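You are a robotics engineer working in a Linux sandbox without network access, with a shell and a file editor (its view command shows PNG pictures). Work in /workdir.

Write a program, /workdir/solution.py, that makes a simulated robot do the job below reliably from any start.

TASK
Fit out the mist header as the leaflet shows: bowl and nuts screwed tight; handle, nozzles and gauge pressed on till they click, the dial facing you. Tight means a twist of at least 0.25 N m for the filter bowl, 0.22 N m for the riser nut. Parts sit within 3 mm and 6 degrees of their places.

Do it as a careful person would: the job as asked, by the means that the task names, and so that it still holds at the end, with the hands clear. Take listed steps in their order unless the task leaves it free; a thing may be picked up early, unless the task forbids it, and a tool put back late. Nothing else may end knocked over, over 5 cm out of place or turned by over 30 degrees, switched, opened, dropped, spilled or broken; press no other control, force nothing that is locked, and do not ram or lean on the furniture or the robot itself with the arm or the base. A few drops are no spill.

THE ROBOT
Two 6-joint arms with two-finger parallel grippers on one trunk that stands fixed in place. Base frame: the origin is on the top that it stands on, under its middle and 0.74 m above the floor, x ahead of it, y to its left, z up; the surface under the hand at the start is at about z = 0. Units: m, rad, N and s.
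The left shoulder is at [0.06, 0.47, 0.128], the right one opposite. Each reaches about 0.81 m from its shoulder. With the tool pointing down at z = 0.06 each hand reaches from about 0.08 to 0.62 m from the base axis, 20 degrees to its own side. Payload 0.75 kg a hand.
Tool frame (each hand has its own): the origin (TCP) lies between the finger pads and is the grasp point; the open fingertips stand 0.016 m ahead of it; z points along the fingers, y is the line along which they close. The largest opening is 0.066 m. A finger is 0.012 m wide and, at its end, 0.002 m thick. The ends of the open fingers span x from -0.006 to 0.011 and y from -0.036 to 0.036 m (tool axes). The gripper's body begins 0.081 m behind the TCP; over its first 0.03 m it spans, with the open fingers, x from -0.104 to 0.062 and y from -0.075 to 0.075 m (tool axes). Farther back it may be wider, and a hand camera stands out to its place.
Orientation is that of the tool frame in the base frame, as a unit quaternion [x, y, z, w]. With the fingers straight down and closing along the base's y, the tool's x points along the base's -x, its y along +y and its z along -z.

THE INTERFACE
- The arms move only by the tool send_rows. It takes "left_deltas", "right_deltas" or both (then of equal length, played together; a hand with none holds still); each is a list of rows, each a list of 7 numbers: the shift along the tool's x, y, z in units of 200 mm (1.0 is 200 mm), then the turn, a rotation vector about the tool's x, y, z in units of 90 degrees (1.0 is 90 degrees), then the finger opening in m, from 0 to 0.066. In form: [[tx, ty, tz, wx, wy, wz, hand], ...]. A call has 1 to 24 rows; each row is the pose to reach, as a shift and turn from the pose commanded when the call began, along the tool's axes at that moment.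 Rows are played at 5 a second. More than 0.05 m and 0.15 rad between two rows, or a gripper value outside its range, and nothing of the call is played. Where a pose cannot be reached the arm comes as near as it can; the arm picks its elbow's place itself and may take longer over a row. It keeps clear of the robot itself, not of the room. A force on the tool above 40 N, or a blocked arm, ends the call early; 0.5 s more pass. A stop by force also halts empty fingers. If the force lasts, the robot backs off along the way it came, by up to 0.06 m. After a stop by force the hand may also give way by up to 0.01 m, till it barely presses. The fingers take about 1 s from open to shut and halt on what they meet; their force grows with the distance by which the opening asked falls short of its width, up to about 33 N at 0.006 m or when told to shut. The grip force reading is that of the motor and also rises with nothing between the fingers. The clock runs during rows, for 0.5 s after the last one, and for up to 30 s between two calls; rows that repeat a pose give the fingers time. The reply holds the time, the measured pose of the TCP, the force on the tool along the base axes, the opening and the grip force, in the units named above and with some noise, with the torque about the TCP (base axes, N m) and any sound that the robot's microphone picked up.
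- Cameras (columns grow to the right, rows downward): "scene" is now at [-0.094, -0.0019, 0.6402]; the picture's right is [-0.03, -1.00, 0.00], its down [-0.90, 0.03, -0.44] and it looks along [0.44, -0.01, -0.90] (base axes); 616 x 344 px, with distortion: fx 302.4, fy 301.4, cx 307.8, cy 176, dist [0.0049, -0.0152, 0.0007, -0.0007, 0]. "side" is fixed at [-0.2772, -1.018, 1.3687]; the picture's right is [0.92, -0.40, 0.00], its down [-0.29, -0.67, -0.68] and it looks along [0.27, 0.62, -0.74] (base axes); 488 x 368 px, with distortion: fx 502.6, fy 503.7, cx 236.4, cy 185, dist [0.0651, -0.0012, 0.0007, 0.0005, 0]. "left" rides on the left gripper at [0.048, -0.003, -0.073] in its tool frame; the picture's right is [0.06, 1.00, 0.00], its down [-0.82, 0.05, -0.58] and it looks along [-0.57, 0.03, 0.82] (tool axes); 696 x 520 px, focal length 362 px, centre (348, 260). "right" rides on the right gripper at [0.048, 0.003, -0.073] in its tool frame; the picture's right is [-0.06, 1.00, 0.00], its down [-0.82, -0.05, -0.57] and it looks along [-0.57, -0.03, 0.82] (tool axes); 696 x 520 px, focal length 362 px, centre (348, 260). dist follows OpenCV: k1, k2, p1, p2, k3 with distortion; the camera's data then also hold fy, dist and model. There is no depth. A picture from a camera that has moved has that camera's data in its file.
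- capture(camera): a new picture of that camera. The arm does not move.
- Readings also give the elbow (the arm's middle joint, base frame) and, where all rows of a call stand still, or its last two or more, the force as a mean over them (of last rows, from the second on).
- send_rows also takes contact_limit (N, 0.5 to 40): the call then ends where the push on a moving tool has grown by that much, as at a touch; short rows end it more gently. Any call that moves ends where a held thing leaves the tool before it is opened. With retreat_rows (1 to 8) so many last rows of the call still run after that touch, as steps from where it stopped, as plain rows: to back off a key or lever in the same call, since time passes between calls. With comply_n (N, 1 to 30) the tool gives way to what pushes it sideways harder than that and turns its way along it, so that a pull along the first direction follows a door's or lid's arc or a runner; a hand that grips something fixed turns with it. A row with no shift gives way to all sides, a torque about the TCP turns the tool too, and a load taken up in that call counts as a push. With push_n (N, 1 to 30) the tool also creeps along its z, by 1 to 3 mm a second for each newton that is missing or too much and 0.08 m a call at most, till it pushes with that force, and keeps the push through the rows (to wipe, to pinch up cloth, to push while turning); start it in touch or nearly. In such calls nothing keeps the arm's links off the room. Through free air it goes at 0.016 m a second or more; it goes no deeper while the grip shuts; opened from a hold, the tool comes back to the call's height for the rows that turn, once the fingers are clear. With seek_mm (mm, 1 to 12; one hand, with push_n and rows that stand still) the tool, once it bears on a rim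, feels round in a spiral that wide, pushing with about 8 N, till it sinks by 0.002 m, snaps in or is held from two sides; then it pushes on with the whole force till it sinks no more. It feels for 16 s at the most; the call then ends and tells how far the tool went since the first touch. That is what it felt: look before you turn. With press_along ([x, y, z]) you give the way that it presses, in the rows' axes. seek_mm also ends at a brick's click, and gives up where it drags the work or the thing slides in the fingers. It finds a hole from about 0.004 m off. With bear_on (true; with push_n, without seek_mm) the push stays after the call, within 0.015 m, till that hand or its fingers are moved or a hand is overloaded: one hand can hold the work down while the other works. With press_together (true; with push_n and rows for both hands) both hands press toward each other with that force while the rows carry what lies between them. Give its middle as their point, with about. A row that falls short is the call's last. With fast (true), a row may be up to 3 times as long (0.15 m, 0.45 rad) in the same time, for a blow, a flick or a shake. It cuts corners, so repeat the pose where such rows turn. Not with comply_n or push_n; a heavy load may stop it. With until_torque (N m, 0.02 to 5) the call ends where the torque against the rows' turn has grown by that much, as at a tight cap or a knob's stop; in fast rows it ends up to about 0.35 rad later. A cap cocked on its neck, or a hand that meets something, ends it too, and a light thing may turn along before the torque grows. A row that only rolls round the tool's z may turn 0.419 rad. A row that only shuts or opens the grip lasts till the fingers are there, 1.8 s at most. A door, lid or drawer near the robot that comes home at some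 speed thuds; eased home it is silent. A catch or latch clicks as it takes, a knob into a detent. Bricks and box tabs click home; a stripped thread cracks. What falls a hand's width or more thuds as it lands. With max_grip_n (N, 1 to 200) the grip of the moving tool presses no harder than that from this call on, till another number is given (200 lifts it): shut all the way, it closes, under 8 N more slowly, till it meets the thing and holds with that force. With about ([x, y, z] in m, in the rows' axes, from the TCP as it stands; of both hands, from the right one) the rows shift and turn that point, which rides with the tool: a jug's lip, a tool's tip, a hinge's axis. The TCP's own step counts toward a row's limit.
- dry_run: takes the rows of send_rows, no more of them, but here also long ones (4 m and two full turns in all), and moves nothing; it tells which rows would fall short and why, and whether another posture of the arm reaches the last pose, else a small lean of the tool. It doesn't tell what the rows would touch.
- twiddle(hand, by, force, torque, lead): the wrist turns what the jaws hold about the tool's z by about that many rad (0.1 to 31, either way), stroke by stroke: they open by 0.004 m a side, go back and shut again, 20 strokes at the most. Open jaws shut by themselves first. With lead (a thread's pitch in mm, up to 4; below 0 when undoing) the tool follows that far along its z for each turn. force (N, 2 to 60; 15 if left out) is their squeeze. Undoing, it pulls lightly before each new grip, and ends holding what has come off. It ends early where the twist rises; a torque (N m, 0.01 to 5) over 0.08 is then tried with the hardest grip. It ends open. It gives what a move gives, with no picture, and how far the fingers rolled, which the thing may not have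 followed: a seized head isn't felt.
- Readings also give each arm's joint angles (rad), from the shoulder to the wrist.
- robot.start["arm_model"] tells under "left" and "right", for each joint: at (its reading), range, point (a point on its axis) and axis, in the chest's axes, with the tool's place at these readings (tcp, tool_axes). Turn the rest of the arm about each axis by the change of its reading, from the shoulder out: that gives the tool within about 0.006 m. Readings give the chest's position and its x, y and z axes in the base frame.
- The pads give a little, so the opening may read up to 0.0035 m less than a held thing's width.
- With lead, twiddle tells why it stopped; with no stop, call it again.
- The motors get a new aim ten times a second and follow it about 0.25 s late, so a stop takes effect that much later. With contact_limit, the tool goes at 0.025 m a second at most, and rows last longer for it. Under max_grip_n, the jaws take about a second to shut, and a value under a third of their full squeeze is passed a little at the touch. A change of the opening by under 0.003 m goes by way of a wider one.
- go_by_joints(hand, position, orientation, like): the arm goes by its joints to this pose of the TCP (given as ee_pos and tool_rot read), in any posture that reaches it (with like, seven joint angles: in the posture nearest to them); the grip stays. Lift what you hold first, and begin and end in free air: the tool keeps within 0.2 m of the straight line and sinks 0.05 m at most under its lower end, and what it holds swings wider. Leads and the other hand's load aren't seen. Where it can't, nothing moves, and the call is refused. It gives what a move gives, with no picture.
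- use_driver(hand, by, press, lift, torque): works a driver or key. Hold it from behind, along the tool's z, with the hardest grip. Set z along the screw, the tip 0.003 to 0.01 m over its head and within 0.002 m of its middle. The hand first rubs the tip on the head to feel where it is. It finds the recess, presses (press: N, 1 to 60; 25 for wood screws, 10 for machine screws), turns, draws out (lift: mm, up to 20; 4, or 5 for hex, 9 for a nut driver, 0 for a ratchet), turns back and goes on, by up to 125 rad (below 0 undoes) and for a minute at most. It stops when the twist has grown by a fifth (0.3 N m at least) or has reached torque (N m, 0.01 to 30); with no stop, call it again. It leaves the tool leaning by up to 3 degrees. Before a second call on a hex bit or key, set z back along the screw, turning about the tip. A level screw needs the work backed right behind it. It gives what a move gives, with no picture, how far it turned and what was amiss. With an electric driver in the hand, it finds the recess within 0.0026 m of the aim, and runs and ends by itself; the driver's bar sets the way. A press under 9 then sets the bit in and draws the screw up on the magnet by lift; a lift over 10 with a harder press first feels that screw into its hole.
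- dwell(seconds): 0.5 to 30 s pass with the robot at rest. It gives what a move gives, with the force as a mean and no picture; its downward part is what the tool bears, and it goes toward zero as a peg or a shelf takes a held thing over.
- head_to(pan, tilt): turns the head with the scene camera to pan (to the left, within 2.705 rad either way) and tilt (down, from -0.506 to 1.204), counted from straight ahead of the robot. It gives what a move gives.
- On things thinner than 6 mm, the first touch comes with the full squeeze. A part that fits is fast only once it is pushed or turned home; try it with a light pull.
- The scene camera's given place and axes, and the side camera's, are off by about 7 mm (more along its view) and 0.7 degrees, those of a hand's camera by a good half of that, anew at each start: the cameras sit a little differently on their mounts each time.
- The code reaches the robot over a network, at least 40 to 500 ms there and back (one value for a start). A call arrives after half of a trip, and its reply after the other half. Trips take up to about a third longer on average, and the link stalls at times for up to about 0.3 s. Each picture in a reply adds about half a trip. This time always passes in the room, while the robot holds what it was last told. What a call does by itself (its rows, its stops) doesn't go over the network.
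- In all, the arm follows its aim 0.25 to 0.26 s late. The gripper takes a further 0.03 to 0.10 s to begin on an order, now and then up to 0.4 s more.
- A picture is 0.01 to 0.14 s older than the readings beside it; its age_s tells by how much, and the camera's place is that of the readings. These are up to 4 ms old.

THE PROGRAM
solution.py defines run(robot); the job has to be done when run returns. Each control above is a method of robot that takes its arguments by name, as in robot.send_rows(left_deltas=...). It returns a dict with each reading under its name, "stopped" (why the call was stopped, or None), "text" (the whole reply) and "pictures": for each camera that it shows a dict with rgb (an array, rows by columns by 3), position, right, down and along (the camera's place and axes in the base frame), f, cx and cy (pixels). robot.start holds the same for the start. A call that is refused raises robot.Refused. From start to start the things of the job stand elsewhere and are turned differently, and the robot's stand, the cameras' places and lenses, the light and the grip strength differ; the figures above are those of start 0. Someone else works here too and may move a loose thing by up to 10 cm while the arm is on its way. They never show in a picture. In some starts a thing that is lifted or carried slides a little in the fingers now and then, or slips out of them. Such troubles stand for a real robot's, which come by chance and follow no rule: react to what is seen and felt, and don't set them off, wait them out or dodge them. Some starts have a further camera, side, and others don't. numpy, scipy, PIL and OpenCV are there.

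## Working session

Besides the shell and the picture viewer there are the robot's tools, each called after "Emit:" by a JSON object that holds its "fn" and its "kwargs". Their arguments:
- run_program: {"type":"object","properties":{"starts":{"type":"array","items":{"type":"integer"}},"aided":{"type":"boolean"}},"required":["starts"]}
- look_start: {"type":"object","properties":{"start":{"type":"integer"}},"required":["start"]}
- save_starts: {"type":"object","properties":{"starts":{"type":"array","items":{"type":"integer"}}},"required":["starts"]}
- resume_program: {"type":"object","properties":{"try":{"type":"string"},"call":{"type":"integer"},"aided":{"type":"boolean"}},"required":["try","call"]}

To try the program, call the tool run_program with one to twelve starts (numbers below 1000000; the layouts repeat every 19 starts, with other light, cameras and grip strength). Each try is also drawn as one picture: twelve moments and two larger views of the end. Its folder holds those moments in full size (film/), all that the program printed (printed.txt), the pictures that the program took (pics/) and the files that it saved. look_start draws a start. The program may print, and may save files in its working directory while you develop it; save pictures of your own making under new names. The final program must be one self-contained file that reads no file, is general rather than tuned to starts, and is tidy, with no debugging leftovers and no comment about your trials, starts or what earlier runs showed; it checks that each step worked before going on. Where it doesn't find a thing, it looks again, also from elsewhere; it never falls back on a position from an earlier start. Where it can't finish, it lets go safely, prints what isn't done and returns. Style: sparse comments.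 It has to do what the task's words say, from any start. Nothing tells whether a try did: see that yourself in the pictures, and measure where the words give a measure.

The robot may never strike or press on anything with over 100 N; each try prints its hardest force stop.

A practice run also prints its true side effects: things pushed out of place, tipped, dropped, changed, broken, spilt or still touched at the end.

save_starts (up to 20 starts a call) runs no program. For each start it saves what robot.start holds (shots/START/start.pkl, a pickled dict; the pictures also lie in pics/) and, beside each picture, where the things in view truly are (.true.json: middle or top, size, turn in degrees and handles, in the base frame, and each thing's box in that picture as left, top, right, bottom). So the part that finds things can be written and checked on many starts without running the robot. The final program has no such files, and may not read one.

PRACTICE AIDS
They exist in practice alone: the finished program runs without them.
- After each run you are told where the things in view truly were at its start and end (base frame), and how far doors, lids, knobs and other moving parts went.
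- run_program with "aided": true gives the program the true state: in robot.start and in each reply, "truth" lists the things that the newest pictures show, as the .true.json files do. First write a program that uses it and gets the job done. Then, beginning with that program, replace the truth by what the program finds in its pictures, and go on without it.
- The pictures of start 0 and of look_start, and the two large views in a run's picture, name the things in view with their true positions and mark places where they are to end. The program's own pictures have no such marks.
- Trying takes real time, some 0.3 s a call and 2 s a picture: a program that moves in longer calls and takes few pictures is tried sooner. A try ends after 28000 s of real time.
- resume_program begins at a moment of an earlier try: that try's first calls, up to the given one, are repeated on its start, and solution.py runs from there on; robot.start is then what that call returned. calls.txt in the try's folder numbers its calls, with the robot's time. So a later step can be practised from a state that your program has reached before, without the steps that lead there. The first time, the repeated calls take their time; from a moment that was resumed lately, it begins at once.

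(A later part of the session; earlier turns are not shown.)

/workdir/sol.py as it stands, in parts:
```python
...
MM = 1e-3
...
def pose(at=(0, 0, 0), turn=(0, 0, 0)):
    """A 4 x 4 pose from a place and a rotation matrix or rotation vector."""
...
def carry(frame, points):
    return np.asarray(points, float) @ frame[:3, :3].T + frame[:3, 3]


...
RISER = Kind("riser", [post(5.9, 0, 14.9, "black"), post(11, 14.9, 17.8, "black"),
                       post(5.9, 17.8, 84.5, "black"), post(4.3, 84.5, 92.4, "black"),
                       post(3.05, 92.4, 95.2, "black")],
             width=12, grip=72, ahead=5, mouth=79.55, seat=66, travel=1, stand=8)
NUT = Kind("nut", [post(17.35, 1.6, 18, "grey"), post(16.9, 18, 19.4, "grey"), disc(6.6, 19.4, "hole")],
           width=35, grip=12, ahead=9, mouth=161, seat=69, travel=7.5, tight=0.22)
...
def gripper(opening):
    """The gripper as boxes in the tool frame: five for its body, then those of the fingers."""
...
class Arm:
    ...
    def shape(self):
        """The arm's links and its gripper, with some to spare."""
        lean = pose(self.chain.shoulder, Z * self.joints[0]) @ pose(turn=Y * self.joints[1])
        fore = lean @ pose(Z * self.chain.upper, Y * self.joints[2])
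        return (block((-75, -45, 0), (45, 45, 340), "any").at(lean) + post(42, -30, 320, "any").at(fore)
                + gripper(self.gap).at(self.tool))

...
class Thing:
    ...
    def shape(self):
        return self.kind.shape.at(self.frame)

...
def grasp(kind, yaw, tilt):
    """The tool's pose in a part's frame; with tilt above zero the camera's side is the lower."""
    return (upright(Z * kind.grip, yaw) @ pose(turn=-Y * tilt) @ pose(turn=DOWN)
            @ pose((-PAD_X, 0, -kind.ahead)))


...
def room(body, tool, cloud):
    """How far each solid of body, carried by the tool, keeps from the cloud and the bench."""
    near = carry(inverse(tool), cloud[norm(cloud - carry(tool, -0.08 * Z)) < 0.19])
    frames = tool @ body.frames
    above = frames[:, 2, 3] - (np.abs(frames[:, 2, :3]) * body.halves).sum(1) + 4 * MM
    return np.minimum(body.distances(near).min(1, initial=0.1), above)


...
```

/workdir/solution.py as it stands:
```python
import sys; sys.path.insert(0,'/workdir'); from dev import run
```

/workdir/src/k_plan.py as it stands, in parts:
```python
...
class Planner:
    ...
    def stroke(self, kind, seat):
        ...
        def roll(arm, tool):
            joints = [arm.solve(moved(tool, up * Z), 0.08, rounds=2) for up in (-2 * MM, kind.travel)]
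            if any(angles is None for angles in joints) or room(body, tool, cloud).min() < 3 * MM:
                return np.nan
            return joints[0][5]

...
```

```bash
cd /workdir && cat src/l_job.py
```

```text
# ---------------------------------------------------------------- the job

THREAD = 6 * np.pi


class Job:
    def __init__(self, robot):
        self.robot, self.arms = robot, [Arm(robot, hand) for hand in ("left", "right")]
        self.bench = self.planner = self.busy = self.unchecked = None
        self.todo = {kind: list(xs) for kind, xs in STEPS.items()}

    # ---- getting about

    def travel(self, arm, goal):
        if self.busy not in (None, arm):
            self.park(self.busy)
        self.busy = arm
        arm.regain_aim()
        arm.play(route(arm, goal, self.bench.cloud() if self.bench else np.zeros((0, 3))))

    def park(self, arm):
        self.travel(arm, pose((0.2, 0.52 * arm.side, 0.3), DOWN))
        self.busy = None

    def rise(self, arm, height):
        """Lifts the tool straight, as far as it reaches."""
        path = arm.straight(arm.tool, moved(arm.tool, height * Z), 8 * MM)
        path = [joints for joints in path if joints is not None]
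        if path:
            arm.play(path)

    # ---- looking

    def scene_view(self, pan, tilt=1.05):
        self.robot.head_to(pan=pan, tilt=tilt)
        view = View(self.robot.capture(camera="scene")["pictures"]["scene"], unsure=8)
        view.free = uncovered(view, joined(arm.shape for arm in self.arms)) > 0
        return view

    def find_header(self):
        for pan, tilt in ((0, 1.05), (0.25, 0.95), (-0.25, 1.15)):
            view = self.scene_view(pan, tilt)
            header = spot_header(view)
            leaflet = None if header is None else spot_leaflet(view, header)
            if leaflet is not None:
                self.bench = Bench(header, leaflet)
                self.planner = Planner(self.bench, self.arms)
                return self.bench.search(view)
        raise Trouble("the header and its leaflet weren't found")

    def hover(self, arm, at, yaw):
        self.travel(arm, pulled_in(arm.chain, upright(at, yaw) @ pose(turn=DOWN), 0.57))

    def calibrate(self, arm):
        """Learns how the arm misreads, from views of the header in several postures."""
        mounted, found = arm.find_mount(self.robot.start["pictures"][arm.hand]), 0
        if not mounted and not arm.find_mount(self.robot.capture(camera=arm.hand)["pictures"][arm.hand]):
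            raise Trouble(f"the {arm.hand} fingers weren't found in their camera")
        for x, yaw, z in ((60, 0, 0.2), (150, -50, 0.17), (150, 35, 0.16), (100, -20, 0.22), (200, 0, 0.2)):
            self.hover(arm, carry(self.bench.header, (-x * arm.side * MM, -0.02, z)), yaw * arm.side * DEG)
            view, seen = self.find_self(arm)
            if seen:
                found += 1
                self.bench.update(view)
            if found == 3:
                return
        raise Trouble(f"the {arm.hand} hand's camera didn't find the header")

    def survey(self, kinds):
        """Looks from more and more places till no part of these kinds is missing."""
        def views():
            if self.busy:
                self.park(self.busy)
            for pan in (0, 0.5, -0.5):
                yield self.scene_view(pan)
            for x, y in ((0.42, 0.18), (0.12, 0.15), (0.42, 0.42), (0.25, 0.05)):
                for arm in self.arms:
                    self.hover(arm, (x, y * arm.side, 0.25), np.pi * (x < 0.2) * 0.6 * -arm.side)
                    yield arm.look()

        looks = views()
        while any(self.bench.missing(kind) > 0 for kind in kinds) and (view := next(looks, None)):
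            self.bench.update(view)

    def find_load(self, arm, view):
        if not arm.find_load(view, self.bench.fixtures + self.bench.shapes()):
            raise Trouble(f"the {arm.load.kind.name} isn't in the fingers as it should be")

    def find_self(self, arm):
        view = arm.look()
        return view, arm.find_self(view, self.bench.header, self.bench.shapes())

    # ---- handling a part

    def take(self, move):
        arm, thing, bench = move.arm, move.thing, self.bench
        kind, thing.frame, arm.opening = thing.kind, move.frame, thing.kind.opening
        tool = thing.frame @ move.hold
        self.travel(arm, pulled_in(arm.chain, moved(tool, Z * max(0.13 - tool[2, 3], 0.06)), 0.59))
        bench.update(arm.look())
        if thing not in bench.loose or norm(gap(move.frame, thing.frame)[:3]) > 25 * MM:
            raise Trouble(f"the {kind.name} isn't where it was")
        for _ in range(3):
            before = thing.frame
            self.travel(arm, moved(before @ move.hold, kind.clearing * Z))
            if not bench.check(arm.look(), thing, rise=1.0):
                if thing in bench.loose:
                    bench.loose.remove(thing)
                raise Trouble(f"the {kind.name} isn't where it was")
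            if norm(gap(before, thing.frame)[:2]) < 3 * MM:
                break
        tool = thing.frame @ move.hold
        if room(gripper(kind.opening), tool, bench.cloud(thing)).min() < -2 * MM:
            raise Trouble(f"there is no room to take the {kind.name} this way")
        arm.line(moved(tool, Z * (kind.clearing - 4 * MM)))
        arm.line(tool)
        if norm(gap(arm.tool, tool)[:3]) > 2 * MM:
            arm.line(tool)
        if norm(gap(arm.tool, tool)[:3]) > 4 * MM:
            raise Trouble(f"the fingers didn't get round the {kind.name}")
        self.grip(arm, kind)
        held = inverse(arm.tool) @ thing.frame
        arm.load, arm.held = thing, moved(held, -carry(held, kind.grip * Z) * Y)
        bench.loose.remove(thing)
        self.rise(arm, 30 * MM)
        self.find_load(arm, arm.look())

    @staticmethod
    def grip(arm, kind):
        arm.fingers(0.0)
        if not -4 * MM < arm.gap - kind.width < 2.5 * MM:
            raise Trouble(f"the fingers didn't get hold of the {kind.name}")

    @staticmethod
    def height(arm, goal):
        return (arm.tool @ arm.held)[2, 3] - goal[2, 3]

    @staticmethod
    def carrying(arm, goal, up, aside=(0, 0)):
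        """The tool's pose that has the load's foot so far above goal."""
        return moved(goal, (*aside, up)) @ inverse(arm.held)

    def let_go(self, arm, frame, among):
        thing = arm.load
        arm.relax()
        thing.frame, thing.unsure, arm.load = frame, 3.0, None
        among.append(thing)
        arm.fingers(thing.kind.opening)

    def set_down(self, arm, spot):
        """Stands the load on the bench."""
        thing = arm.load
        self.travel(arm, self.carrying(arm, spot, 15 * MM))
        self.find_load(arm, arm.look())
        arm.line(self.carrying(arm, spot, 5 * MM))
        for depth in (3, 6, 9):
            arm.line(self.carrying(arm, spot, -depth * MM), 2 * MM)
            if self.height(arm, spot) > (2.5 - depth) * MM:
                break
        self.let_go(arm, spot, self.bench.loose)
        self.rise(arm, thing.kind.clearing)
        if not self.bench.check(arm.look(), thing):
            raise Trouble(f"the {thing.kind.name} didn't stay where it was set down")

    def line_up(self, arm, x):
        """Brings the load just over its place, as the hand's camera sees both; gives its seat."""
        kind, planned, steady = arm.load.kind, None, 0
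        for _ in range(7):
            if planned is None or norm(gap(planned, arm.held) / (1, 1, 1, 15, 15, 15)) > 5 * MM:
                (cost, seat), planned, steady = self.planner.fitting(kind, x, arm, inverse(arm.held)), arm.held, 0
                if cost > HOPELESS:
                    raise Trouble(f"the {kind.name} can't be put on as it is held")
                self.travel(arm, self.carrying(arm, seat, kind.entry + 12 * MM))
            else:
                arm.line(self.carrying(arm, seat, kind.entry + 5 * MM))
            before, (view, found) = arm.tool @ arm.held, self.find_self(arm)
            self.find_load(arm, view)
            steady += found
            if found and steady > 1 and norm(gap(before, arm.tool @ arm.held)[:3]) < 1.5 * MM:
                return seat
        raise Trouble("the hand's place over the header isn't clear")

    def lower(self, arm, seat, tries):
        """Slides the load down as far as it goes freely; where it catches, tries a little aside."""
        kind, free = arm.load.kind, arm.load.kind.travel + 2 * MM
        for n in tries:
            aside = 0.8 * MM * np.sqrt(n) * np.array([np.cos(2.4 * n), np.sin(2.4 * n)])
            if n != tries[0]:
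                arm.line(self.carrying(arm, seat, self.height(arm, seat) + 4 * MM, aside))
            lag, patience = 0.0, (4 if kind is GAUGE else 6) * MM
            while (now := self.height(arm, seat)) > free and lag < patience:
                aim = max(now - 9 * MM, min(kind.travel - 3 * MM, now - patience - 1 * MM))
                arm.line(self.carrying(arm, seat, aim, aside), 4 * MM)
                lag = self.height(arm, seat) - aim
            if now <= free:
                return True
        return False

    def press(self, arm, seat):
        """Presses the load on, harder and harder, till it clicks and is home."""
        aim = self.height(arm, seat)
        for _ in range(14):
            aim -= 3 * MM
            arm.play([arm.solve(self.carrying(arm, seat, aim))])
            if arm.force[2] > (16 if arm.clicked else 30) or self.height(arm, seat) < -5 * MM:
                break
        return arm.clicked

    def put_on(self, arm, x):
        """Brings the load to the place x, and leaves it home or resting on its thread."""
        thing, kind, arm.clicked = arm.load, arm.load.kind, False
        for tries in np.arange(16).reshape(4, 4):
            seat = self.line_up(arm, x)
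            if self.lower(arm, seat, tries) and (not kind.clicks or self.press(arm, seat)):
                break
            arm.line(self.carrying(arm, seat, kind.entry + 8 * MM))
        else:
            raise Trouble(f"the {kind.name} didn't go on")
        self.let_go(arm, moved(seat, Z * kind.travel * bool(kind.tight)), self.bench.fitted)
        self.unchecked = (thing, x)
        self.rise(arm, kind.entry + 12 * MM if kind is NUT else kind.clearing)

    def tighten(self, thing, seat):
        """Turns a part on its thread, stroke by stroke, till it is tight in two grips running."""
        kind, running, tight = thing.kind, [], 0
        arm, tilt, low, high, entrance = self.planner.stroke(kind, seat)

        def tool(yaw, up=0.0):
            return moved(seat, Z * (kind.travel * max(1 - thing.turned / THREAD, 0) + up)) @ grasp(kind, yaw, tilt)

        def swing(start, end, step=0.13, up=0.0, **options):
            yaws = np.linspace(start, end, int(abs(end - start) / step) + 2)[1:]
            return arm.play([arm.solve(tool(yaw, up)) for yaw in yaws], **options)

        yaw, above = entrance, kind.entry + 4 * MM if kind is NUT else kind.clearing
        arm.opening = kind.width + 10 * MM
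        self.travel(arm, tool(yaw, above))
        self.find_self(arm)
        arm.line(tool(yaw, above - 4 * MM))
        arm.line(tool(yaw))
        while tight < 2 and thing.turned < 1.6 * THREAD:
            near = tight or thing.turned > THREAD - 0.3
            start = min(high, max(yaw + 0.7 * tight, low + 1.2)) if near else high
            swing(yaw, start)
            self.grip(arm, kind)
            yaw, offset, stopped, twist = start, gap(tool(start), arm.tool)[:2], False, 0.0
            while yaw > low + 0.02 and twist < kind.tight + 0.09 and not stopped:
                left = THREAD - 0.25 - thing.turned
                step = min(0.02 if tight else 0.035 if left < 0.05 or near else min(1.0, left), yaw - low)
                stopped = not swing(yaw, yaw - step, 0.1, -2 * MM, **({"until_torque": 0.2} if step > 0.04 else {}))
                went = step - wrap(yaw_of(arm.tool @ inverse(tool(yaw - step))))
                yaw, thing.turned = yaw - (went if stopped else step), thing.turned + went
                twist = -arm.torque @ arm.tool[:3, 2] - np.median(running or [0.1])
                if twist < 0.08 and not stopped and not tight:
                    running.append(-arm.torque @ arm.tool[:3, 2])
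                stopped |= norm(gap(tool(yaw), arm.tool)[:2] - offset) > 4 * MM
            if twist >= kind.tight + 0.09:
                tight = tight + 1 if start - yaw < 0.3 else 1
            elif start - yaw >= 0.3:
                tight = 0
            arm.relax()
            arm.fingers(kind.width + 10 * MM)
            arm.regain_aim()
        swing(yaw, entrance)
        self.rise(arm, above + 8 * MM)
        if tight < 2:
            raise Trouble(f"the {kind.name} didn't come tight")
        thing.frame = seat

    def confirm(self, arm, thing):
        """Makes sure that a part just put on is where it should be; else it counts as loose or lost."""
        kind = thing.kind
        for again in (False, True):
            if again:
                self.hover(arm, thing.frame[:3, 3] + (0, 0.02 * arm.side, kind.height + 0.05), 0.5 * arm.side)
            view = self.find_self(arm)[0]
            found = self.bench.match(view, thing, 2, rise=3, lean=2)
            miss = gap(*(frame @ pose(Z * kind.height / 2) for frame in (thing.frame, found.frame)))
            if found.good(0.4) and norm(miss[:3]) < 4 * MM and norm(miss[3:]) < 6 * DEG:
                return
        self.bench.fitted.remove(thing)
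        self.unchecked = None
        raise Trouble(f"the {kind.name} isn't on the header as it should be")

    # ---- the steps

    def fetch(self, move):
        self.take(move)
        if move.x is None:
            self.set_down(move.arm, move.spot)
        else:
            self.put_on(move.arm, move.x)

    def fit_next(self, kind):
        if not self.unchecked:
            self.survey([kind])
            if not any(thing.kind is kind for thing in self.bench.loose):
                raise Trouble(f"no {kind.name} was found")
            self.fetch(self.planner.next_move(kind, self.todo[kind]))
        if self.unchecked:
            thing, x = self.unchecked
            if kind.tight and thing.frame[2, 3] > kind.seat + 1 * MM:
                if not thing.turned:
                    self.confirm(self.busy, thing)
                self.tighten(thing, self.bench.seat(kind, x))
            self.confirm(self.busy, thing)
            self.todo[kind].remove(x)
            self.unchecked = None

    def make_room(self):
        """Moves a part that would be hard to get at later; tells if there was one."""
        for thing in self.bench.loose:
            if self.planner.hemmed_in(thing):
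                self.fetch(self.planner.relay(thing, STEPS[thing.kind]))
                return True
        return False

    def work(self):
        for arm in self.arms:
            self.park(arm)
        self.find_header()
        for arm in self.arms:
            self.calibrate(arm)
        self.survey(STEPS)
        for _ in range(4):
            try:
                if not self.make_room():
                    break
            except Trouble:
                self.recover()
        for kind, xs in self.todo.items():
            troubles = 0
            while xs:
                try:
                    self.fit_next(kind)
                except Trouble:
                    troubles += 1
                    if troubles > 3 + len(STEPS[kind]):
                        raise
                    self.recover()
        self.park(self.busy)

    def recover(self):
        """Frees the working hand after trouble, and takes it up out of the way."""
        for _ in range(3):
            arm = self.busy
            if arm is None:
                return
            try:
                self.planner.shunned.append((arm, arm.tool))
                arm.regain_aim()
                if arm.load:
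                    self.rise(arm, 30 * MM)
                    thing = arm.load
                    self.set_down(arm, self.planner.free_spot(thing, arm, inverse(arm.held), STEPS[thing.kind]))
                else:
                    arm.fingers(min(max(arm.opening, arm.gap + 12 * MM), OPEN))
                    self.rise(arm, 80 * MM)
                return
            except Trouble:
                continue


def run(robot):
    job = Job(robot)
    try:
        job.work()
    except Trouble as trouble:
        print("Stopped:", trouble)
```

```bash
cd /workdir && cat dev.py build.py rec.py rv.py
```

```text
"""dev wrapper: logs what the job does"""
import sys,traceback,time,pickle,os
import sol
from sol import *
from rec import Recorder
TN={'seal':'filter seal','screen':'filter screen','bowl':'filter bowl','riser':'riser','nut':'riser nut','nozzle':'mist nozzle','handle':'valve handle','gauge':'pressure gauge'}
def show(f): return np.r_[f[:3,3]/MM,rotvec(f)/DEG]
def d6(a,b): g=gap(a,b); return np.r_[g[:3]/MM,g[3:]/DEG]
def hook(cls,name,after=None,before=None):
    f=cls.__dict__[name]; static=isinstance(f,staticmethod); f=f.__func__ if static else f
    def g(*a,**k):
        c=before(*a,**k) if before else None
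        r=f(*a,**k)
        if after: after(r,c,*a,**k)
        return r
    setattr(cls,name,staticmethod(g) if static else g)
def install(R):
    L=R.log; fits=[]; R.views=[]
    f0=sol.fit
    def fit(*a,**k): r=f0(*a,**k); fits.append(r); del fits[:-4]; return r
    sol.fit=fit
    q=lambda f:'%.2f/%d'%(f.share,f.count)
    def tr(kind,near):
        c=[t for t in R.truth or [] if t['name']==TN[kind.name]]
        if not c: return ''
        t=min(c,key=lambda t:norm(np.array(t['centre'][:2])-near[:2,3])); return 'TRUE %s z%.0f tilt%s yaw%s'%(np.array(t['centre'][:2])*1e3,t['foot_top_z'][0]*1e3,t['tilt'],t['yaw'])
    hook(Arm,'find_self',lambda r,c,a,*x:L('self',r,q(fits[-1]),d6(c,a.tool)),lambda a,*x:a.tool)
    hook(Arm,'find_mount',lambda r,c,a,*x:L('mount',r,q(fits[-1]),show(inverse(camera_mount(a.hand))@a.mount)))
    hook(Arm,'find_load',lambda r,c,a,*x:L('load',r,q(fits[-2]),q(fits[-1]),d6(c,a.held),'gap %.1f'%(a.gap/MM),tr(a.load.kind,a.tool@a.held),'is',(a.tool@a.held)[:3,3]/MM),lambda a,*x:a.held)
    def look(v,c,a): R.views.append(dict(call=len(R.calls),hand=a.hand,tool=a.tool,mount=a.mount,gap=a.gap,view=v,load=a.load and a.load.kind.name,held=a.held))
    hook(Arm,'look',look)
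    def chk(r,c,b,v,t,rise=.3):
        if rise>.5 or t not in b.loose or (not r and v.shows(v.project(t.frame[:3,3]),20)): L('check',t.kind.name,r,'kept' if t in b.loose else 'GONE',q(fits[-1]),d6(c,t.frame),t.frame[:3,3]/MM)
    hook(Bench,'check',chk,lambda b,v,t,rise=0:t.frame)
    def srch(r,c,b,*a):
        new=[t for t in b.loose if t not in c]
        if new: L('found',*['%s(%.0f,%.0f)'%(t.kind.name,*t.frame[:2,3]/MM) for t in new],'missing',[k.name for k in STEPS if b.missing(k)>0])
    hook(Bench,'search',srch,lambda b,*a:list(b.loose))
    hook(Job,'fetch',None,lambda j,m:L('=== MOVE',m.thing.kind.name,m.arm.hand,'x',m.x,'from',m.frame[:3,3]/MM,'to',m.spot is not None and m.spot[:3,3]/MM,'tilt %.0f'%(np.arcsin(-m.hold[2,0])/DEG),'yaw %.0f'%(yaw_of(m.frame@m.hold)/DEG)))
    hook(Planner,'stroke',lambda r,c,*a:L('stroke',r[0].hand,'%.0f'%(r[1]/DEG),np.array(r[2:])))
    def line(r,c,a,goal,step=.006):
        if step<.005: L('  down',d6(goal,a.tool)[:3],'foot %.1f'%((a.tool@a.held)[2,3]/MM),a.force)
    hook(Arm,'line',line)
    def play(r,c,a,path,**o):
        n=sys._getframe(2).f_code.co_name
        if n=='press': L('  press foot %.1f'%((a.tool@a.held)[2,3]/MM),a.force)
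        if n=='swing' and a.opening==0:
            l=sys._getframe(3).f_locals; tq=-a.torque@a.tool[:3,2]
            if tq>.18 or not r or norm(gap(a.true_pose(path[-1]),a.tool)[:2])>3*MM: L('  turn %.2f tq %.2f z %.2f'%(l['thing'].turned,tq,a.torque[2]),'tight',l['tight'],d6(a.true_pose(path[-1]),a.tool)[:3],a.force,'base %.2f'%np.median(l['running'] or [.1]))
    hook(Arm,'play',play)
    hook(Job,'tighten',lambda r,c,j,t,s:L('screwed %.2f'%t.turned))
    def mt(r,c,b,v,t,*a,**k):
        if sys._getframe(2).f_code.co_name=='confirm': L('confirm',t.kind.name,q(r),d6(*(f@pose(Z*t.kind.height/2) for f in(t.frame,r.frame))),tr(t.kind,t.frame))
    hook(Bench,'match',mt)
    hook(Job,'find_header',lambda r,c,j:L('header',show(j.bench.header)))
    t0=Trouble.__init__
    def tinit(s,*a): t0(s,*a); L('!!! TROUBLE',*a); print('trouble at call',len(R.calls),*[str(x)[:90] for x in a])
    Trouble.__init__=tinit
def run(robot):
    R=Recorder(robot); install(R)
    try: sol.run(R)
    except Exception: R.log(traceback.format_exc()); print(traceback.format_exc()[-400:])
    R.log('cpu',time.process_time())
    for v in R.views: w=v.pop('view'); v['camera']=w.camera
    pickle.dump(R.views,open('views.pkl','wb')); R.save()
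import glob,sys
src=''.join(open(f).read() for f in sorted(glob.glob('/workdir/src/*.py')))
open('/workdir/sol.py','w').write(src.rstrip()+'\n')
if len(sys.argv)>1: open('/workdir/solution.py','w').write(src.rstrip()+'\n')
"""dev: recorder around the robot"""
import pickle,os,re,time,numpy as np
np.set_printoptions(linewidth=220,suppress=True,precision=1)
class Recorder:
    def __init__(s,robot):
        s.r=robot; s.start=robot.start; s.Refused=robot.Refused; s.calls=[]; s.truth=robot.start.get('truth'); s.f=open('log.txt','w'); s.t=0
        m=re.search(r'start(\d+)',os.getcwd()); s.n=int(m.group(1)) if m else -1
    def log(s,*a): print(f'[{len(s.calls)} {s.t:.0f}]',*a,file=s.f,flush=True)
    def __getattr__(s,name):
        def call(**k):
            try: r=getattr(s.r,name)(**k)
            except s.Refused as e:
                s.calls.append((name,k,e.args)); s.log('REFUSED',name,e); raise
            s.calls.append((name,k,r)); s.t=r.get('time',s.t)
            if r.get('truth') is not None and name=='capture': s.truth=r['truth']
            extra=[l for l in r['text'].split('\n') if not re.match(r'(time|(left|right)_(ee_pos|tool_rot|force|ft_torque|finger_gap|finger_force|joint angles|elbow)|chest position|chest axes|head pan, tilt|(left|right)_mean force|(left|right) joints allow[^:]*|stops so far):',l)] if name!='capture' else []
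            if extra or r.get('stopped'): s.log('  <',name,{a:b for a,b in k.items() if 'deltas' not in a and a not in('position','orientation','like')},r.get('stopped'),extra)
            return r
        return call
    def save(s):
        s.f.flush(); pickle.dump({'calls':s.calls,'start':s.start},open('rec.pkl','wb'))
"""recorded views of a run"""
from data import *
from viz import *
def load(run):
    r=pickle.load(open(f'/workdir/runs/{run}/rec.pkl','rb')); vs=pickle.load(open(f'/workdir/runs/{run}/views.pkl','rb'))
    return r,vs
def view_of(r,w):
    rep=r['calls'][w['call']-1][2]; v=View(rep['pictures'][w['hand']]); v.camera=w['camera']; hide_fingers(v,w['camera']@inverse(w['mount']),w['gap']); v.truth=rep.get('truth'); return v
```

```bash
cd /workdir && cat plan1.py && cat t7.py
```

```text
from data import *
import time,sys
for s in map(int,sys.argv[1:]):
    t0=time.time(); st=pickle.load(open(f'shots/{s}/start.pkl','rb')); arms=[Arm(Fk(st),h) for h in('left','right')]; H=Hs[s]
    v=View(st['pictures']['scene']); H2=spot_header(v); B=Bench(H,H@inverse(H2)@spot_leaflet(v,H2)); P=Planner(B,arms); B.loose=[Thing(k,f) for k,f in things(s)]
    v.camera=H@inverse(H2)@v.camera; B.note_stands(v); o=f'{s}: '
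    def tag(m): return f'{m.thing.kind.name[:3]}:{m.arm.hand[0]}{np.arcsin(-m.hold[2,0])/DEG:.0f}'
    for t in list(B.loose):
        if P.hemmed_in(t): m=P.relay(t,STEPS[t.kind]); t.frame=m.spot; o+='EARLY '+tag(m)+'>R(%.0f,%.0f) '%tuple(m.spot[:2,3]/MM)
    for k,xs in STEPS.items():
        xs=list(xs); n=0
        while xs:
            try: m=P.next_move(k,xs)
            except Trouble as e: o+=f'[{e}] '; break
            o+=tag(m); c=P.taking(m.thing,m.arm,m.hold)[0]
            if c>2.5: o+='!%.0f'%c
            if m.x is None:
                m.thing.frame=m.spot; o+='>R(%.0f,%.0f) '%tuple(m.spot[:2,3]/MM); n+=1
                if n>3: break
                continue
            B.loose.remove(m.thing); m.thing.frame=B.seat(k,m.x)
            if k.tight: arm,l,a,b,_=P.stroke(k,m.thing.frame); o+='(%s%.0f,%.1f)'%(arm.hand[0],l/DEG,b-a)
            B.fitted.append(m.thing); xs.remove(m.x); o+=' '
    print(o,round(time.time()-t0),flush=True)
from data import *
import sys
s=int(sys.argv[1]); K=globals()[sys.argv[2]]
st=pickle.load(open(f'shots/{s}/start.pkl','rb')); arms=[Arm(Fk(st),h) for h in('left','right')]; H=Hs[s]
v=View(st['pictures']['scene']); H2=spot_header(v); B=Bench(H,H@inverse(H2)@spot_leaflet(v,H2)); P=Planner(B,arms); B.loose=[Thing(k,f) for k,f in things(s)]
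v.camera=H@inverse(H2)@v.camera; B.note_stands(v); print('header',H[:2,3],'leaflet',(H@inverse(H2)@spot_leaflet(v,H2))[:2,3])
for k,xs in STEPS.items():
    if k is K: break
    B.loose=[t for t in B.loose if t.kind is not k]; B.fitted+=[Thing(k,B.seat(k,x)) for x in xs]
def detail(arm,frames,hold,rise,cloud):
    c,f=P.best_twin(arm,K,frames,hold,rise,cloud)
    if f is None: return 'unreach'
    r=np.min([room(gripper(K.opening),moved(f@hold,u*Z),cloud) for u in (0,rise/2,rise)],0)
    return '%.1f(box%d %.0f)'%(c,r.argmin(),r.min()/MM)
for t in [t for t in B.loose if t.kind is K]:
    print('take',t.frame[:2,3],'local',carry(inverse(H),t.frame[:3,3])[:2],'yaw %.0f'%(yaw_of(t.frame)/DEG))
    for arm in arms:
        for yaw in (0,np.pi) if K.period>4 else (0,): print('  ',arm.hand,*['%.0f:'%(tl/DEG)+detail(arm,twins(t.frame,K.period),grasp(K,yaw,tl),K.clearing,B.cloud(t)) for tl in sorted(TILTS)])
for x in STEPS[K]:
    seat=B.seat(K,x); print('fit',x)
    for arm in arms:
        for yaw in (0,np.pi) if K.period>4 else (0,): print('  ',arm.hand,*['%.0f:'%(tl/DEG)+detail(arm,twins(seat,K.period),grasp(K,yaw,tl),max(K.entry+12*MM,K.clearing),beside(B.cloud(),K,seat)) for tl in sorted(TILTS)])
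```

```bash
cd /workdir && cat > t9.py <<'E'
from sol import *
np.set_printoptions(precision=1,suppress=True,linewidth=200)
seat=pose((0,0,NUT.seat))
cloud=carry(pose((0.07,0,RISER.seat)),RISER.shape.cloud(2*MM))
body=gripper(NUT.width+10*MM)
r=np.array([room(body,seat@grasp(NUT,y,0),cloud) for y in np.arange(64)*np.pi/32])
print(r.min(0)/MM, r.argmin(0))
cloud=carry(pose((0.0,0,RISER.seat)),RISER.shape.cloud(2*MM))
print(room(body,seat@grasp(NUT,0,0),cloud)/MM)
E
python3 t9.py
```

```text
[ 9.8  4.4 33.8 45.7 39.8  1.7  1.7 11.9 11.9 19.8 19.8 23.1 23.1 26.  26.  30.3 30.3] [12 34  0 24  4 43 21 52 12 52 12 45 19 45 19 45 19]
[ 9.8 23.7 55.5 39.8 49.3 16.7 16.7 16.7 16.7 16.7 16.7 14.2 14.2 11.5 11.5 11.5 11.5]
```

```bash
cd /workdir && sed -i 's/or room(body, tool, cloud).min() < 3 \* MM:/or crowding(room(body, tool, cloud)) > 3.3:/' src/k_plan.py && python3 build.py && (python3 plan1.py 2 3 9 & python3 plan1.py 0 13 6; wait)
```

```text
2: sea:l-0 scr:l-0 bow:l-0(l0,5.8) ris:r-0 ris:r-0 ris:r7 nut:r-0(r0,5.9) nut:r7(r0,5.9) nut:r-7(r0,5.9) noz:r-0 noz:r-0 noz:r7 han:l-0 gau:l14  31
0: sea:l-7 scr:l-0 bow:l-0(l0,5.9) ris:r-0 ris:l-0 ris:r7 nut:r-0(r0,5.8) nut:r7(r0,5.8) nut:r14(l0,5.9) noz:r-0 noz:r7 noz:l21 han:l-0 gau:l14  47
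3: sea:l-0 scr:l-0 bow:l-0(l0,5.9) ris:l7 ris:r14 ris:l14 nut:l7(l0,5.9) nut:r14(r14,2.9) nut:l21(l-14,1.1) noz:r14 noz:l14 noz:r-28 han:l-0 gau:l14  41
13: sea:l-0 scr:l-0 bow:l-0(l0,5.9) ris:l-0 ris:r7 ris:l7 nut:r7(r7,4.1) nut:r28(l-7,1.2) nut:r-0>R(276,8) nut:l-0(l0,5.8) noz:l-0 noz:r7 noz:l7 han:l-7 gau:l21>R(228,296) gau:l14  50
9: sea:l-0 scr:l-0 bow:l7(l7,5.9) ris:r-0 ris:r-0 ris:r14 nut:r-0(r0,5.8) nut:r-0(r0,5.8) nut:r14(r14,1.5) noz:r-0 noz:r-0 noz:r14 han:l21 gau:l14  39
6: sea:l-0 scr:l-0 bow:l-0(l0,5.8) ris:r-0 ris:r-0 ris:r-0 nut:r-0(r0,5.8) nut:r-7(r0,5.9) nut:r-0(r0,5.8) noz:r-0 noz:r-0 noz:r-0 han:l-0 gau:l14  36
```

Emit:
{"fn": "run_program", "kwargs": {"starts": [2,3,13,6], "aided": true}}

```text
start 2: the program ran to its end; ended at 1781 s after 966 calls; force stops 0; side effects: none; picture: runs/017_start2/film.png
truly, at the start (base frame, m): filter seal middle [0.211, 0.289, 0.021], turned -101.0 degrees; filter screen middle [0.332, 0.108, 0.039], turned -164.0 degrees; riser middle [0.284, -0.149, 0.056], turned -91.0 degrees; riser middle [0.283, -0.194, 0.056], turned -91.0 degrees; riser middle [0.283, -0.239, 0.056], turned -91.0 degrees; valve handle middle [0.307, 0.317, 0.01], turned 109.0 degrees; filter bowl middle [0.172, 0.173, 0.043], turned -28.0 degrees; pressure gauge middle [0.18, -0.088, 0.04], turned 16.0 degrees; riser nut middle [0.555, -0.24, 0.01], turned -138.0 degrees; mist nozzle middle [0.345, -0.449, 0.016], turned -25.0 degrees; riser nut middle [0.16, -0.34, 0.01], turned 70.0 degrees; mist nozzle middle [0.174, -0.254, 0.016], turned -45.0 degrees; riser nut middle [0.399, -0.393, 0.01], turned -30.0 degrees; mist nozzle middle [0.464, -0.246, 0.016], turned -46.0 degrees; leaflet middle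 [0.604, 0.085, 0.133], turned -101.0 degrees; fittings block middle [0.283, -0.159, 0.011], turned -91.0 degrees
truly, at the end (base frame, m): filter seal middle [0.389, 0.105, 0.066], turned -89.0 degrees; filter screen middle [0.389, 0.105, 0.103], turned -164.0 degrees; riser middle [0.39, -0.19, 0.113], turned -152.0 degrees; riser middle [0.39, -0.12, 0.113], turned -121.0 degrees; riser middle [0.389, -0.05, 0.113], turned -151.0 degrees; valve handle middle [0.39, 0.19, 0.076], turned 90.0 degrees; filter bowl middle [0.39, 0.105, 0.111], turned 24.0 degrees; pressure gauge middle [0.245, 0.149, 0.032], turned -129.0 degrees; riser nut middle [0.39, -0.05, 0.078], turned 14.0 degrees; mist nozzle middle [0.39, -0.19, 0.167], turned -11.0 degrees; riser nut middle [0.39, -0.19, 0.078], turned -11.0 degrees; mist nozzle middle [0.39, -0.12, 0.167], turned -92.0 degrees; riser nut middle [0.39, -0.12, 0.078], turned -173.0 degrees; mist nozzle middle [0.389, -0.05, 0.167], turned -16.0 degrees; seal rest middle [0.208, 0.289, 0.009], turned -98.0 degrees; fittings block middle [0.281, -0.16, 0.011], turned -91.0 degrees
trouble at call 845 the fingers didn't get round the gauge
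trouble at call 921 the gauge didn't go on
trouble at call 933 the gauge didn't stay where it was set down
trouble at call 944 the gauge isn't where it was
trouble at call 955 the gauge isn't where it was
trouble at call 966 the gauge isn't where it was
Stopped: the gauge isn't where it was

start 3: the program ran to its end; ended at 1438 s after 802 calls; force stops 1, the hardest at 45 N; side effects: none; picture: runs/017_start3/film.png
truly, at the start (base frame, m): filter seal middle [0.312, 0.457, 0.021], turned -71.0 degrees; filter screen middle [0.5, 0.545, 0.039], turned -97.0 degrees; riser middle [0.336, 0.011, 0.056], turned -91.0 degrees; riser middle [0.335, -0.034, 0.056], turned -91.0 degrees; riser middle [0.335, -0.079, 0.056], turned -91.0 degrees; valve handle middle [0.541, 0.183, 0.01], turned -113.0 degrees; filter bowl middle [0.162, 0.162, 0.043], turned -168.0 degrees; pressure gauge middle [0.289, 0.28, 0.04], turned -101.0 degrees; riser nut middle [0.262, 0.183, 0.01], turned 115.0 degrees; mist nozzle middle [0.336, -0.152, 0.016], turned 12.0 degrees; riser nut middle [0.279, -0.169, 0.01], turned 36.0 degrees; mist nozzle middle [0.321, -0.271, 0.016], turned 128.0 degrees; riser nut middle [0.241, -0.014, 0.01], turned -177.0 degrees; mist nozzle middle [0.547, 0.067, 0.016], turned 7.0 degrees; fittings block middle [0.336, 0.001, 0.011], turned -91.0 degrees; seal rest middle [0.312, 0.457, 0.009], turned -71.0 degrees
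truly, at the end (base frame, m): filter seal middle [0.44, 0.256, 0.066], turned -40.0 degrees; filter screen middle [0.44, 0.255, 0.103], turned -110.0 degrees; riser middle [0.44, 0.099, 0.113], turned 0.0 degrees; riser middle [0.44, 0.029, 0.113], turned -93.0 degrees; riser middle [0.44, -0.04, 0.113], turned -121.0 degrees; valve handle middle [0.541, 0.183, 0.01], turned -113.0 degrees; filter bowl middle [0.44, 0.255, 0.111], turned -113.0 degrees; pressure gauge middle [0.289, 0.28, 0.04], turned -101.0 degrees; riser nut middle [0.44, 0.03, 0.078], turned 59.0 degrees; mist nozzle middle [0.44, -0.04, 0.167], turned 87.0 degrees; riser nut middle [0.44, -0.04, 0.078], turned 73.0 degrees; mist nozzle middle [0.321, -0.271, 0.016], turned 128.0 degrees; riser nut middle [0.44, 0.1, 0.078], turned 20.0 degrees; mist nozzle middle [0.44, 0.1, 0.167], turned 53.0 degrees; seal rest middle [0.312, 0.457, 0.009], turned -70.0 degrees
trouble at call 27 stopped in row 9 (left hand): the force on the tool passed its limit at 45 N (the readings
trouble at call 32 the seal isn't where it was
trouble at call 794 there is no way there
trouble at call 796 there is no way there
trouble at call 798 there is no way there
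trouble at call 799 there is no way there
trouble at call 800 there is no way there
trouble at call 801 there is no way there
trouble at call 802 there is no way there
Stopped: there is no way there

start 13: the program ran to its end; ended at 236 s after 93 calls; force stops 1, the hardest at 45 N; side effects: none; picture: runs/017_start13/film.png
truly, at the start (base frame, m): filter seal middle [0.307, 0.442, 0.021], turned -107.0 degrees; filter screen middle [0.458, 0.261, 0.039], turned -53.0 degrees; riser middle [0.177, 0.074, 0.056], turned -74.0 degrees; riser middle [0.189, 0.031, 0.056], turned -74.0 degrees; riser middle [0.201, -0.012, 0.056], turned -74.0 degrees; valve handle middle [0.105, 0.33, 0.01], turned -57.0 degrees; filter bowl middle [0.172, 0.237, 0.043], turned -82.0 degrees; pressure gauge middle [0.334, 0.271, 0.04], turned 133.0 degrees; riser nut middle [0.354, -0.137, 0.01], turned -30.0 degrees; mist nozzle middle [0.138, -0.076, 0.016], turned 133.0 degrees; riser nut middle [0.4, -0.21, 0.01], turned -159.0 degrees; mist nozzle middle [0.197, -0.148, 0.016], turned -148.0 degrees; riser nut middle [0.38, -0.332, 0.01], turned 170.0 degrees; mist nozzle middle [0.191, -0.094, 0.016], turned 155.0 degrees; fittings block middle [0.179, 0.065, 0.011], turned -74.0 degrees; seal rest middle [0.307, 0.442, 0.009], turned -107.0 degrees
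truly, at the end (base frame, m): filter seal middle [0.32, 0.432, 0.034], turned -105.0 degrees; filter screen middle [0.458, 0.261, 0.039], turned -53.0 degrees; riser middle [0.177, 0.074, 0.056], turned -74.0 degrees; riser middle [0.189, 0.031, 0.056], turned -74.0 degrees; riser middle [0.201, -0.012, 0.056], turned -74.0 degrees; valve handle middle [0.105, 0.33, 0.01], turned -57.0 degrees; filter bowl middle [0.172, 0.237, 0.043], turned -82.0 degrees; pressure gauge middle [0.334, 0.271, 0.04], turned 133.0 degrees; riser nut middle [0.354, -0.137, 0.01], turned -30.0 degrees; mist nozzle middle [0.138, -0.076, 0.016], turned 133.0 degrees; riser nut middle [0.4, -0.21, 0.01], turned -159.0 degrees; mist nozzle middle [0.197, -0.148, 0.016], turned -148.0 degrees; riser nut middle [0.38, -0.332, 0.01], turned 170.0 degrees; mist nozzle middle [0.191, -0.094, 0.016], turned 155.0 degrees; fittings block middle [0.179, 0.065, 0.011], turned -74.0 degrees; seal rest middle [0.307, 0.442, 0.009], turned -107.0 degrees
trouble at call 27 stopped in row 9 (left hand): the force on the tool passed its limit at 45 N (the readings
trouble at call 34 the seal isn't where it was
trouble at call 44 the seal isn't where it was
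trouble at call 54 the seal isn't where it was
trouble at call 93 no seal was found
Stopped: no seal was found

start 6: the program did not end by itself; ended at 744 s after 363 calls; force stops 0; side effects: ml nut is still touched; picture: runs/017_start6/film.png
truly, at the start (base frame, m): filter seal middle [0.092, 0.282, 0.021], turned -63.0 degrees; filter screen middle [0.097, 0.196, 0.039], turned 126.0 degrees; riser middle [0.175, -0.118, 0.056], turned -102.0 degrees; riser middle [0.166, -0.162, 0.056], turned -102.0 degrees; riser middle [0.156, -0.206, 0.056], turned -102.0 degrees; valve handle middle [0.401, 0.251, 0.01], turned 131.0 degrees; filter bowl middle [0.181, 0.093, 0.043], turned 55.0 degrees; pressure gauge middle [0.028, 0.185, 0.04], turned -121.0 degrees; riser nut middle [0.161, -0.3, 0.01], turned 145.0 degrees; mist nozzle middle [0.383, -0.123, 0.016], turned 29.0 degrees; riser nut middle [-0.005, -0.322, 0.01], turned 17.0 degrees; mist nozzle middle [0.263, -0.242, 0.016], turned 67.0 degrees; riser nut middle [0.095, 0.042, 0.01], turned 166.0 degrees; mist nozzle middle [0.419, -0.161, 0.016], turned -88.0 degrees; fittings block middle [0.173, -0.128, 0.011], turned -102.0 degrees; leaflet middle [0.554, 0.115, 0.133], turned -93.0 degrees
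truly, at the end (base frame, m): filter seal middle [0.291, 0.155, 0.066], turned -19.0 degrees; filter screen middle [0.29, 0.155, 0.103], turned 156.0 degrees; riser middle [0.29, -0.071, 0.114], turned -123.0 degrees; riser middle [0.291, 0.0, 0.113], turned -148.0 degrees; riser middle [0.29, -0.14, 0.114], turned -161.0 degrees; valve handle middle [0.401, 0.251, 0.01], turned 131.0 degrees; filter bowl middle [0.29, 0.155, 0.111], turned 117.0 degrees; pressure gauge middle [0.028, 0.185, 0.04], turned -121.0 degrees; riser nut middle [0.29, -0.07, 0.086], turned 85.0 degrees; mist nozzle middle [0.383, -0.123, 0.016], turned 29.0 degrees; riser nut middle [-0.005, -0.322, 0.01], turned 17.0 degrees; mist nozzle middle [0.263, -0.242, 0.016], turned 67.0 degrees; riser nut middle [0.29, 0.0, 0.078], turned 121.0 degrees; mist nozzle middle [0.419, -0.161, 0.016], turned -88.0 degrees; fittings block middle [0.172, -0.131, 0.011], turned -102.0 degrees; leaflet middle [0.554, 0.115, 0.133], turned -93.0 degrees
trouble at call 67 the bowl isn't where it was
trouble at call 71 the bowl isn't where it was
```

```bash
cd /workdir; ls runs/017_start6; tail -5 runs/017_start6/printed.txt; tail -25 runs/017_start6/log.txt | cut -c1-220; tail -3 runs/017_start6/calls.txt | cut -c1-200
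```

```text
calls.txt
film
film.png
log.txt
pics
printed.txt
solution.py
trouble at call 67 the bowl isn't where it was
trouble at call 71 the bowl isn't where it was
[324 652]   turn 18.88 tq 0.43 z 0.43 tight 1 [-0.3  0.2 -1.1] [ 2.1  1.6 -5.9] base 0.09
[329 664] screwed 18.88
[330 664] self True 0.87/191 [-0.3  0.3  0.2  0.   0.  -0.1]
[330 664] confirm nut 0.95/87 [-0.7 -0.4  1.4  3.  -0.2  0. ] TRUE [290.   0.] z69 tilt0 yaw121.0
[330 664] === MOVE nut right x 120 from [ 160.6 -314.5   -0. ] to False tilt -0 yaw -120
[334 678] check nut True kept 0.73/159 [-1.   1.3  0.3  0.   0.  -0. ] [ 160.5 -315.     0.3]
[339 683] load True 0.67/124 0.67/124 [ 0.5 -0.   0.1  0.1  0.3 -0. ] gap 34.7 TRUE [ 162. -299.] z30 tilt0 yaw144.0 is [ 160.8 -315.5   30. ]
[341 688] self True 0.85/403 [-0.2  0.7  0.5 -0.  -0.1 -0.1]
[341 688] load True 0.59/93 0.57/91 [ 0.  -0.  -0.   0.1  0.2 -0. ] gap 34.7 TRUE [289. -72.] z174 tilt1 yaw85.0 is [289.9 -87.6 175.3]
[343 691] self True 0.84/407 [-0.  -0.1 -0.  -0.2 -0.   0. ]
[343 691] load True 0.58/92 0.65/104 [-0.  -0.   0.   0.1  0.1 -0. ] gap 34.7 TRUE [291. -71.] z165 tilt1 yaw85.0 is [291.3 -86.7 166.1]
[344 694]   down [0.6 0.5 1. ] foot 158.1 [3.7 7.1 2.2]
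[345 695]   down [-0.2  0.1 -0.6] foot 148.5 [2.9 4.7 1.2]
[346 696]   down [-0.4  0.8 -0.4] foot 139.1 [0.9 1.6 1.7]
[347 698]   down [-0.   0.4  0.1] foot 130.2 [1.8 3.6 2.3]
[348 699]   down [-0.5  0.2 -0.8] foot 120.4 [0.8 1.8 1.4]
[349 700]   down [-0.8  1.  -0.3] foot 111.0 [0.3 0.9 2. ]
[350 702]   down [ 0.2  0.3 -0.7] foot 101.3 [-0.2  1.   2.4]
[351 703]   down [0.3 0.7 0.1] foot 92.4 [0.5 0.9 2.3]
[352 704]   down [-0.2  1.   0.1] foot 83.6 [0.7 1.2 2. ]
[353 706]   down [-1.3  1.1  2. ] foot 76.6 [0.7 1.8 8.9]
[357 711] self True 0.86/381 [-0.3  0.3  0.3  0.  -0.   0. ]
[357 711] confirm nut 0.85/82 [-1.2  0.4  3.  -0.3 -1.5 -0. ] TRUE [290. -70.] z76 tilt0 yaw85.0
[357 711] stroke right 0 [ 5.9 11.8  8.8]
[359 717] self True 0.76/165 [ 0.1  0.3 -0.3  0.   0.   0.1]
361 723.4 s send_rows
362 742.1 s send_rows
363 743.8 s send_rows
```

```bash
cd /workdir && head -60 runs/017_start13/log.txt | cut -c1-260
```

```text
[7 14] found bowl(172,228) nut(361,-148) nut(391,-346) nut(410,-221) riser(195,22) riser(182,66) nozzle(203,-160) handle(103,321) nozzle(143,-87) riser(209,-22) nozzle(195,-105) screen(460,256) seal(314,447) gauge(336,264) missing []
[7 14] header [393.4 142.5   0.    0.    0.  -89. ]
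[7 14] mount True 0.60/105 [-1.8  3.1  3.3 -0.1  0.1  0. ]
[10 26] self True 0.81/571 [ 1.3 -4.2  2.4 -2.9  4.   2. ]
[12 31] self True 0.82/536 [-2.8 -0.9  0.  -0.3  0.6  0. ]
[14 36] self True 0.82/413 [-1.6 -1.3 -0.7  0.2  0.2  0. ]
[14 36] check seal False kept 0.38/46 [0. 0. 0. 0. 0. 0.] [314.2 447.   -0. ]
[14 36] mount True 0.49/86 [-0.9  0.   2.9 -0.1 -0.3  0.2]
[18 50] self True 0.87/272 [ 3.9 -8.9  3.1  2.7  3.6  0.8]
[20 54] self True 0.87/616 [-0.8 -0.4  0.1  0.5  0.2  0.1]
[22 59] self True 0.88/375 [-0.2 -0.1  0.1 -0.   0.3 -0. ]
[22 59] === MOVE seal left x -105 from [314.2 447.   -0. ] to False tilt -0 yaw -180
[26 74] check seal False kept 0.23/47 [0. 0. 0. 0. 0. 0.] [314.2 447.   -0. ]
[27 77]   < send_rows {} stopped in row 9 (left hand): the force on the tool passed its limit at 45 N (the readings are from after the stop); the commanded pose is now the measured one ['stopped in row 9 (left hand): the force on the tool passed its limit at 4
[27 77] !!! TROUBLE stopped in row 9 (left hand): the force on the tool passed its limit at 45 N (the readings are from after the stop); the commanded pose is now the measured one
[30 81] === MOVE seal left x -105 from [314.2 447.   -0. ] to False tilt -0 yaw 105
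[32 86] check seal False kept 0.27/52 [0. 0. 0. 0. 0. 0.] [314.2 447.   -0. ]
[34 89] check seal False GONE 0.04/12 [0. 0. 0. 0. 0. 0.] [314.2 447.   -0. ]
[34 89] !!! TROUBLE the seal isn't where it was
[39 99] found seal(315,447) missing []
[39 99] === MOVE seal left x -105 from [315.3 446.6  -0. ] to False tilt -0 yaw -105
[42 107] check seal False kept 0.26/53 [0. 0. 0. 0. 0. 0.] [315.3 446.6  -0. ]
[44 110] check seal False GONE 0.12/42 [0. 0. 0. 0. 0. 0.] [315.3 446.6  -0. ]
[44 110] !!! TROUBLE the seal isn't where it was
[49 120] found seal(315,447) missing []
[49 120] === MOVE seal left x -105 from [315.3 446.6  -0. ] to False tilt -0 yaw 30
[52 130] check seal False kept 0.26/49 [0. 0. 0. 0. 0. 0.] [315.3 446.6  -0. ]
[54 133] check seal False GONE 0.07/25 [0. 0. 0. 0. 0. 0.] [315.3 446.6  -0. ]
[54 133] !!! TROUBLE the seal isn't where it was
[73 180] check riser False kept 1.00/71 [0. 0. 0. 0. 0. 0.] [208.8 -21.7   0. ]
[88 221] check gauge False kept 0.87/87 [0. 0. 0. 0. 0. 0.] [338.5 262.9   0.1]
[93 235] !!! TROUBLE no seal was found
[93 235] cpu 27.596950436
```

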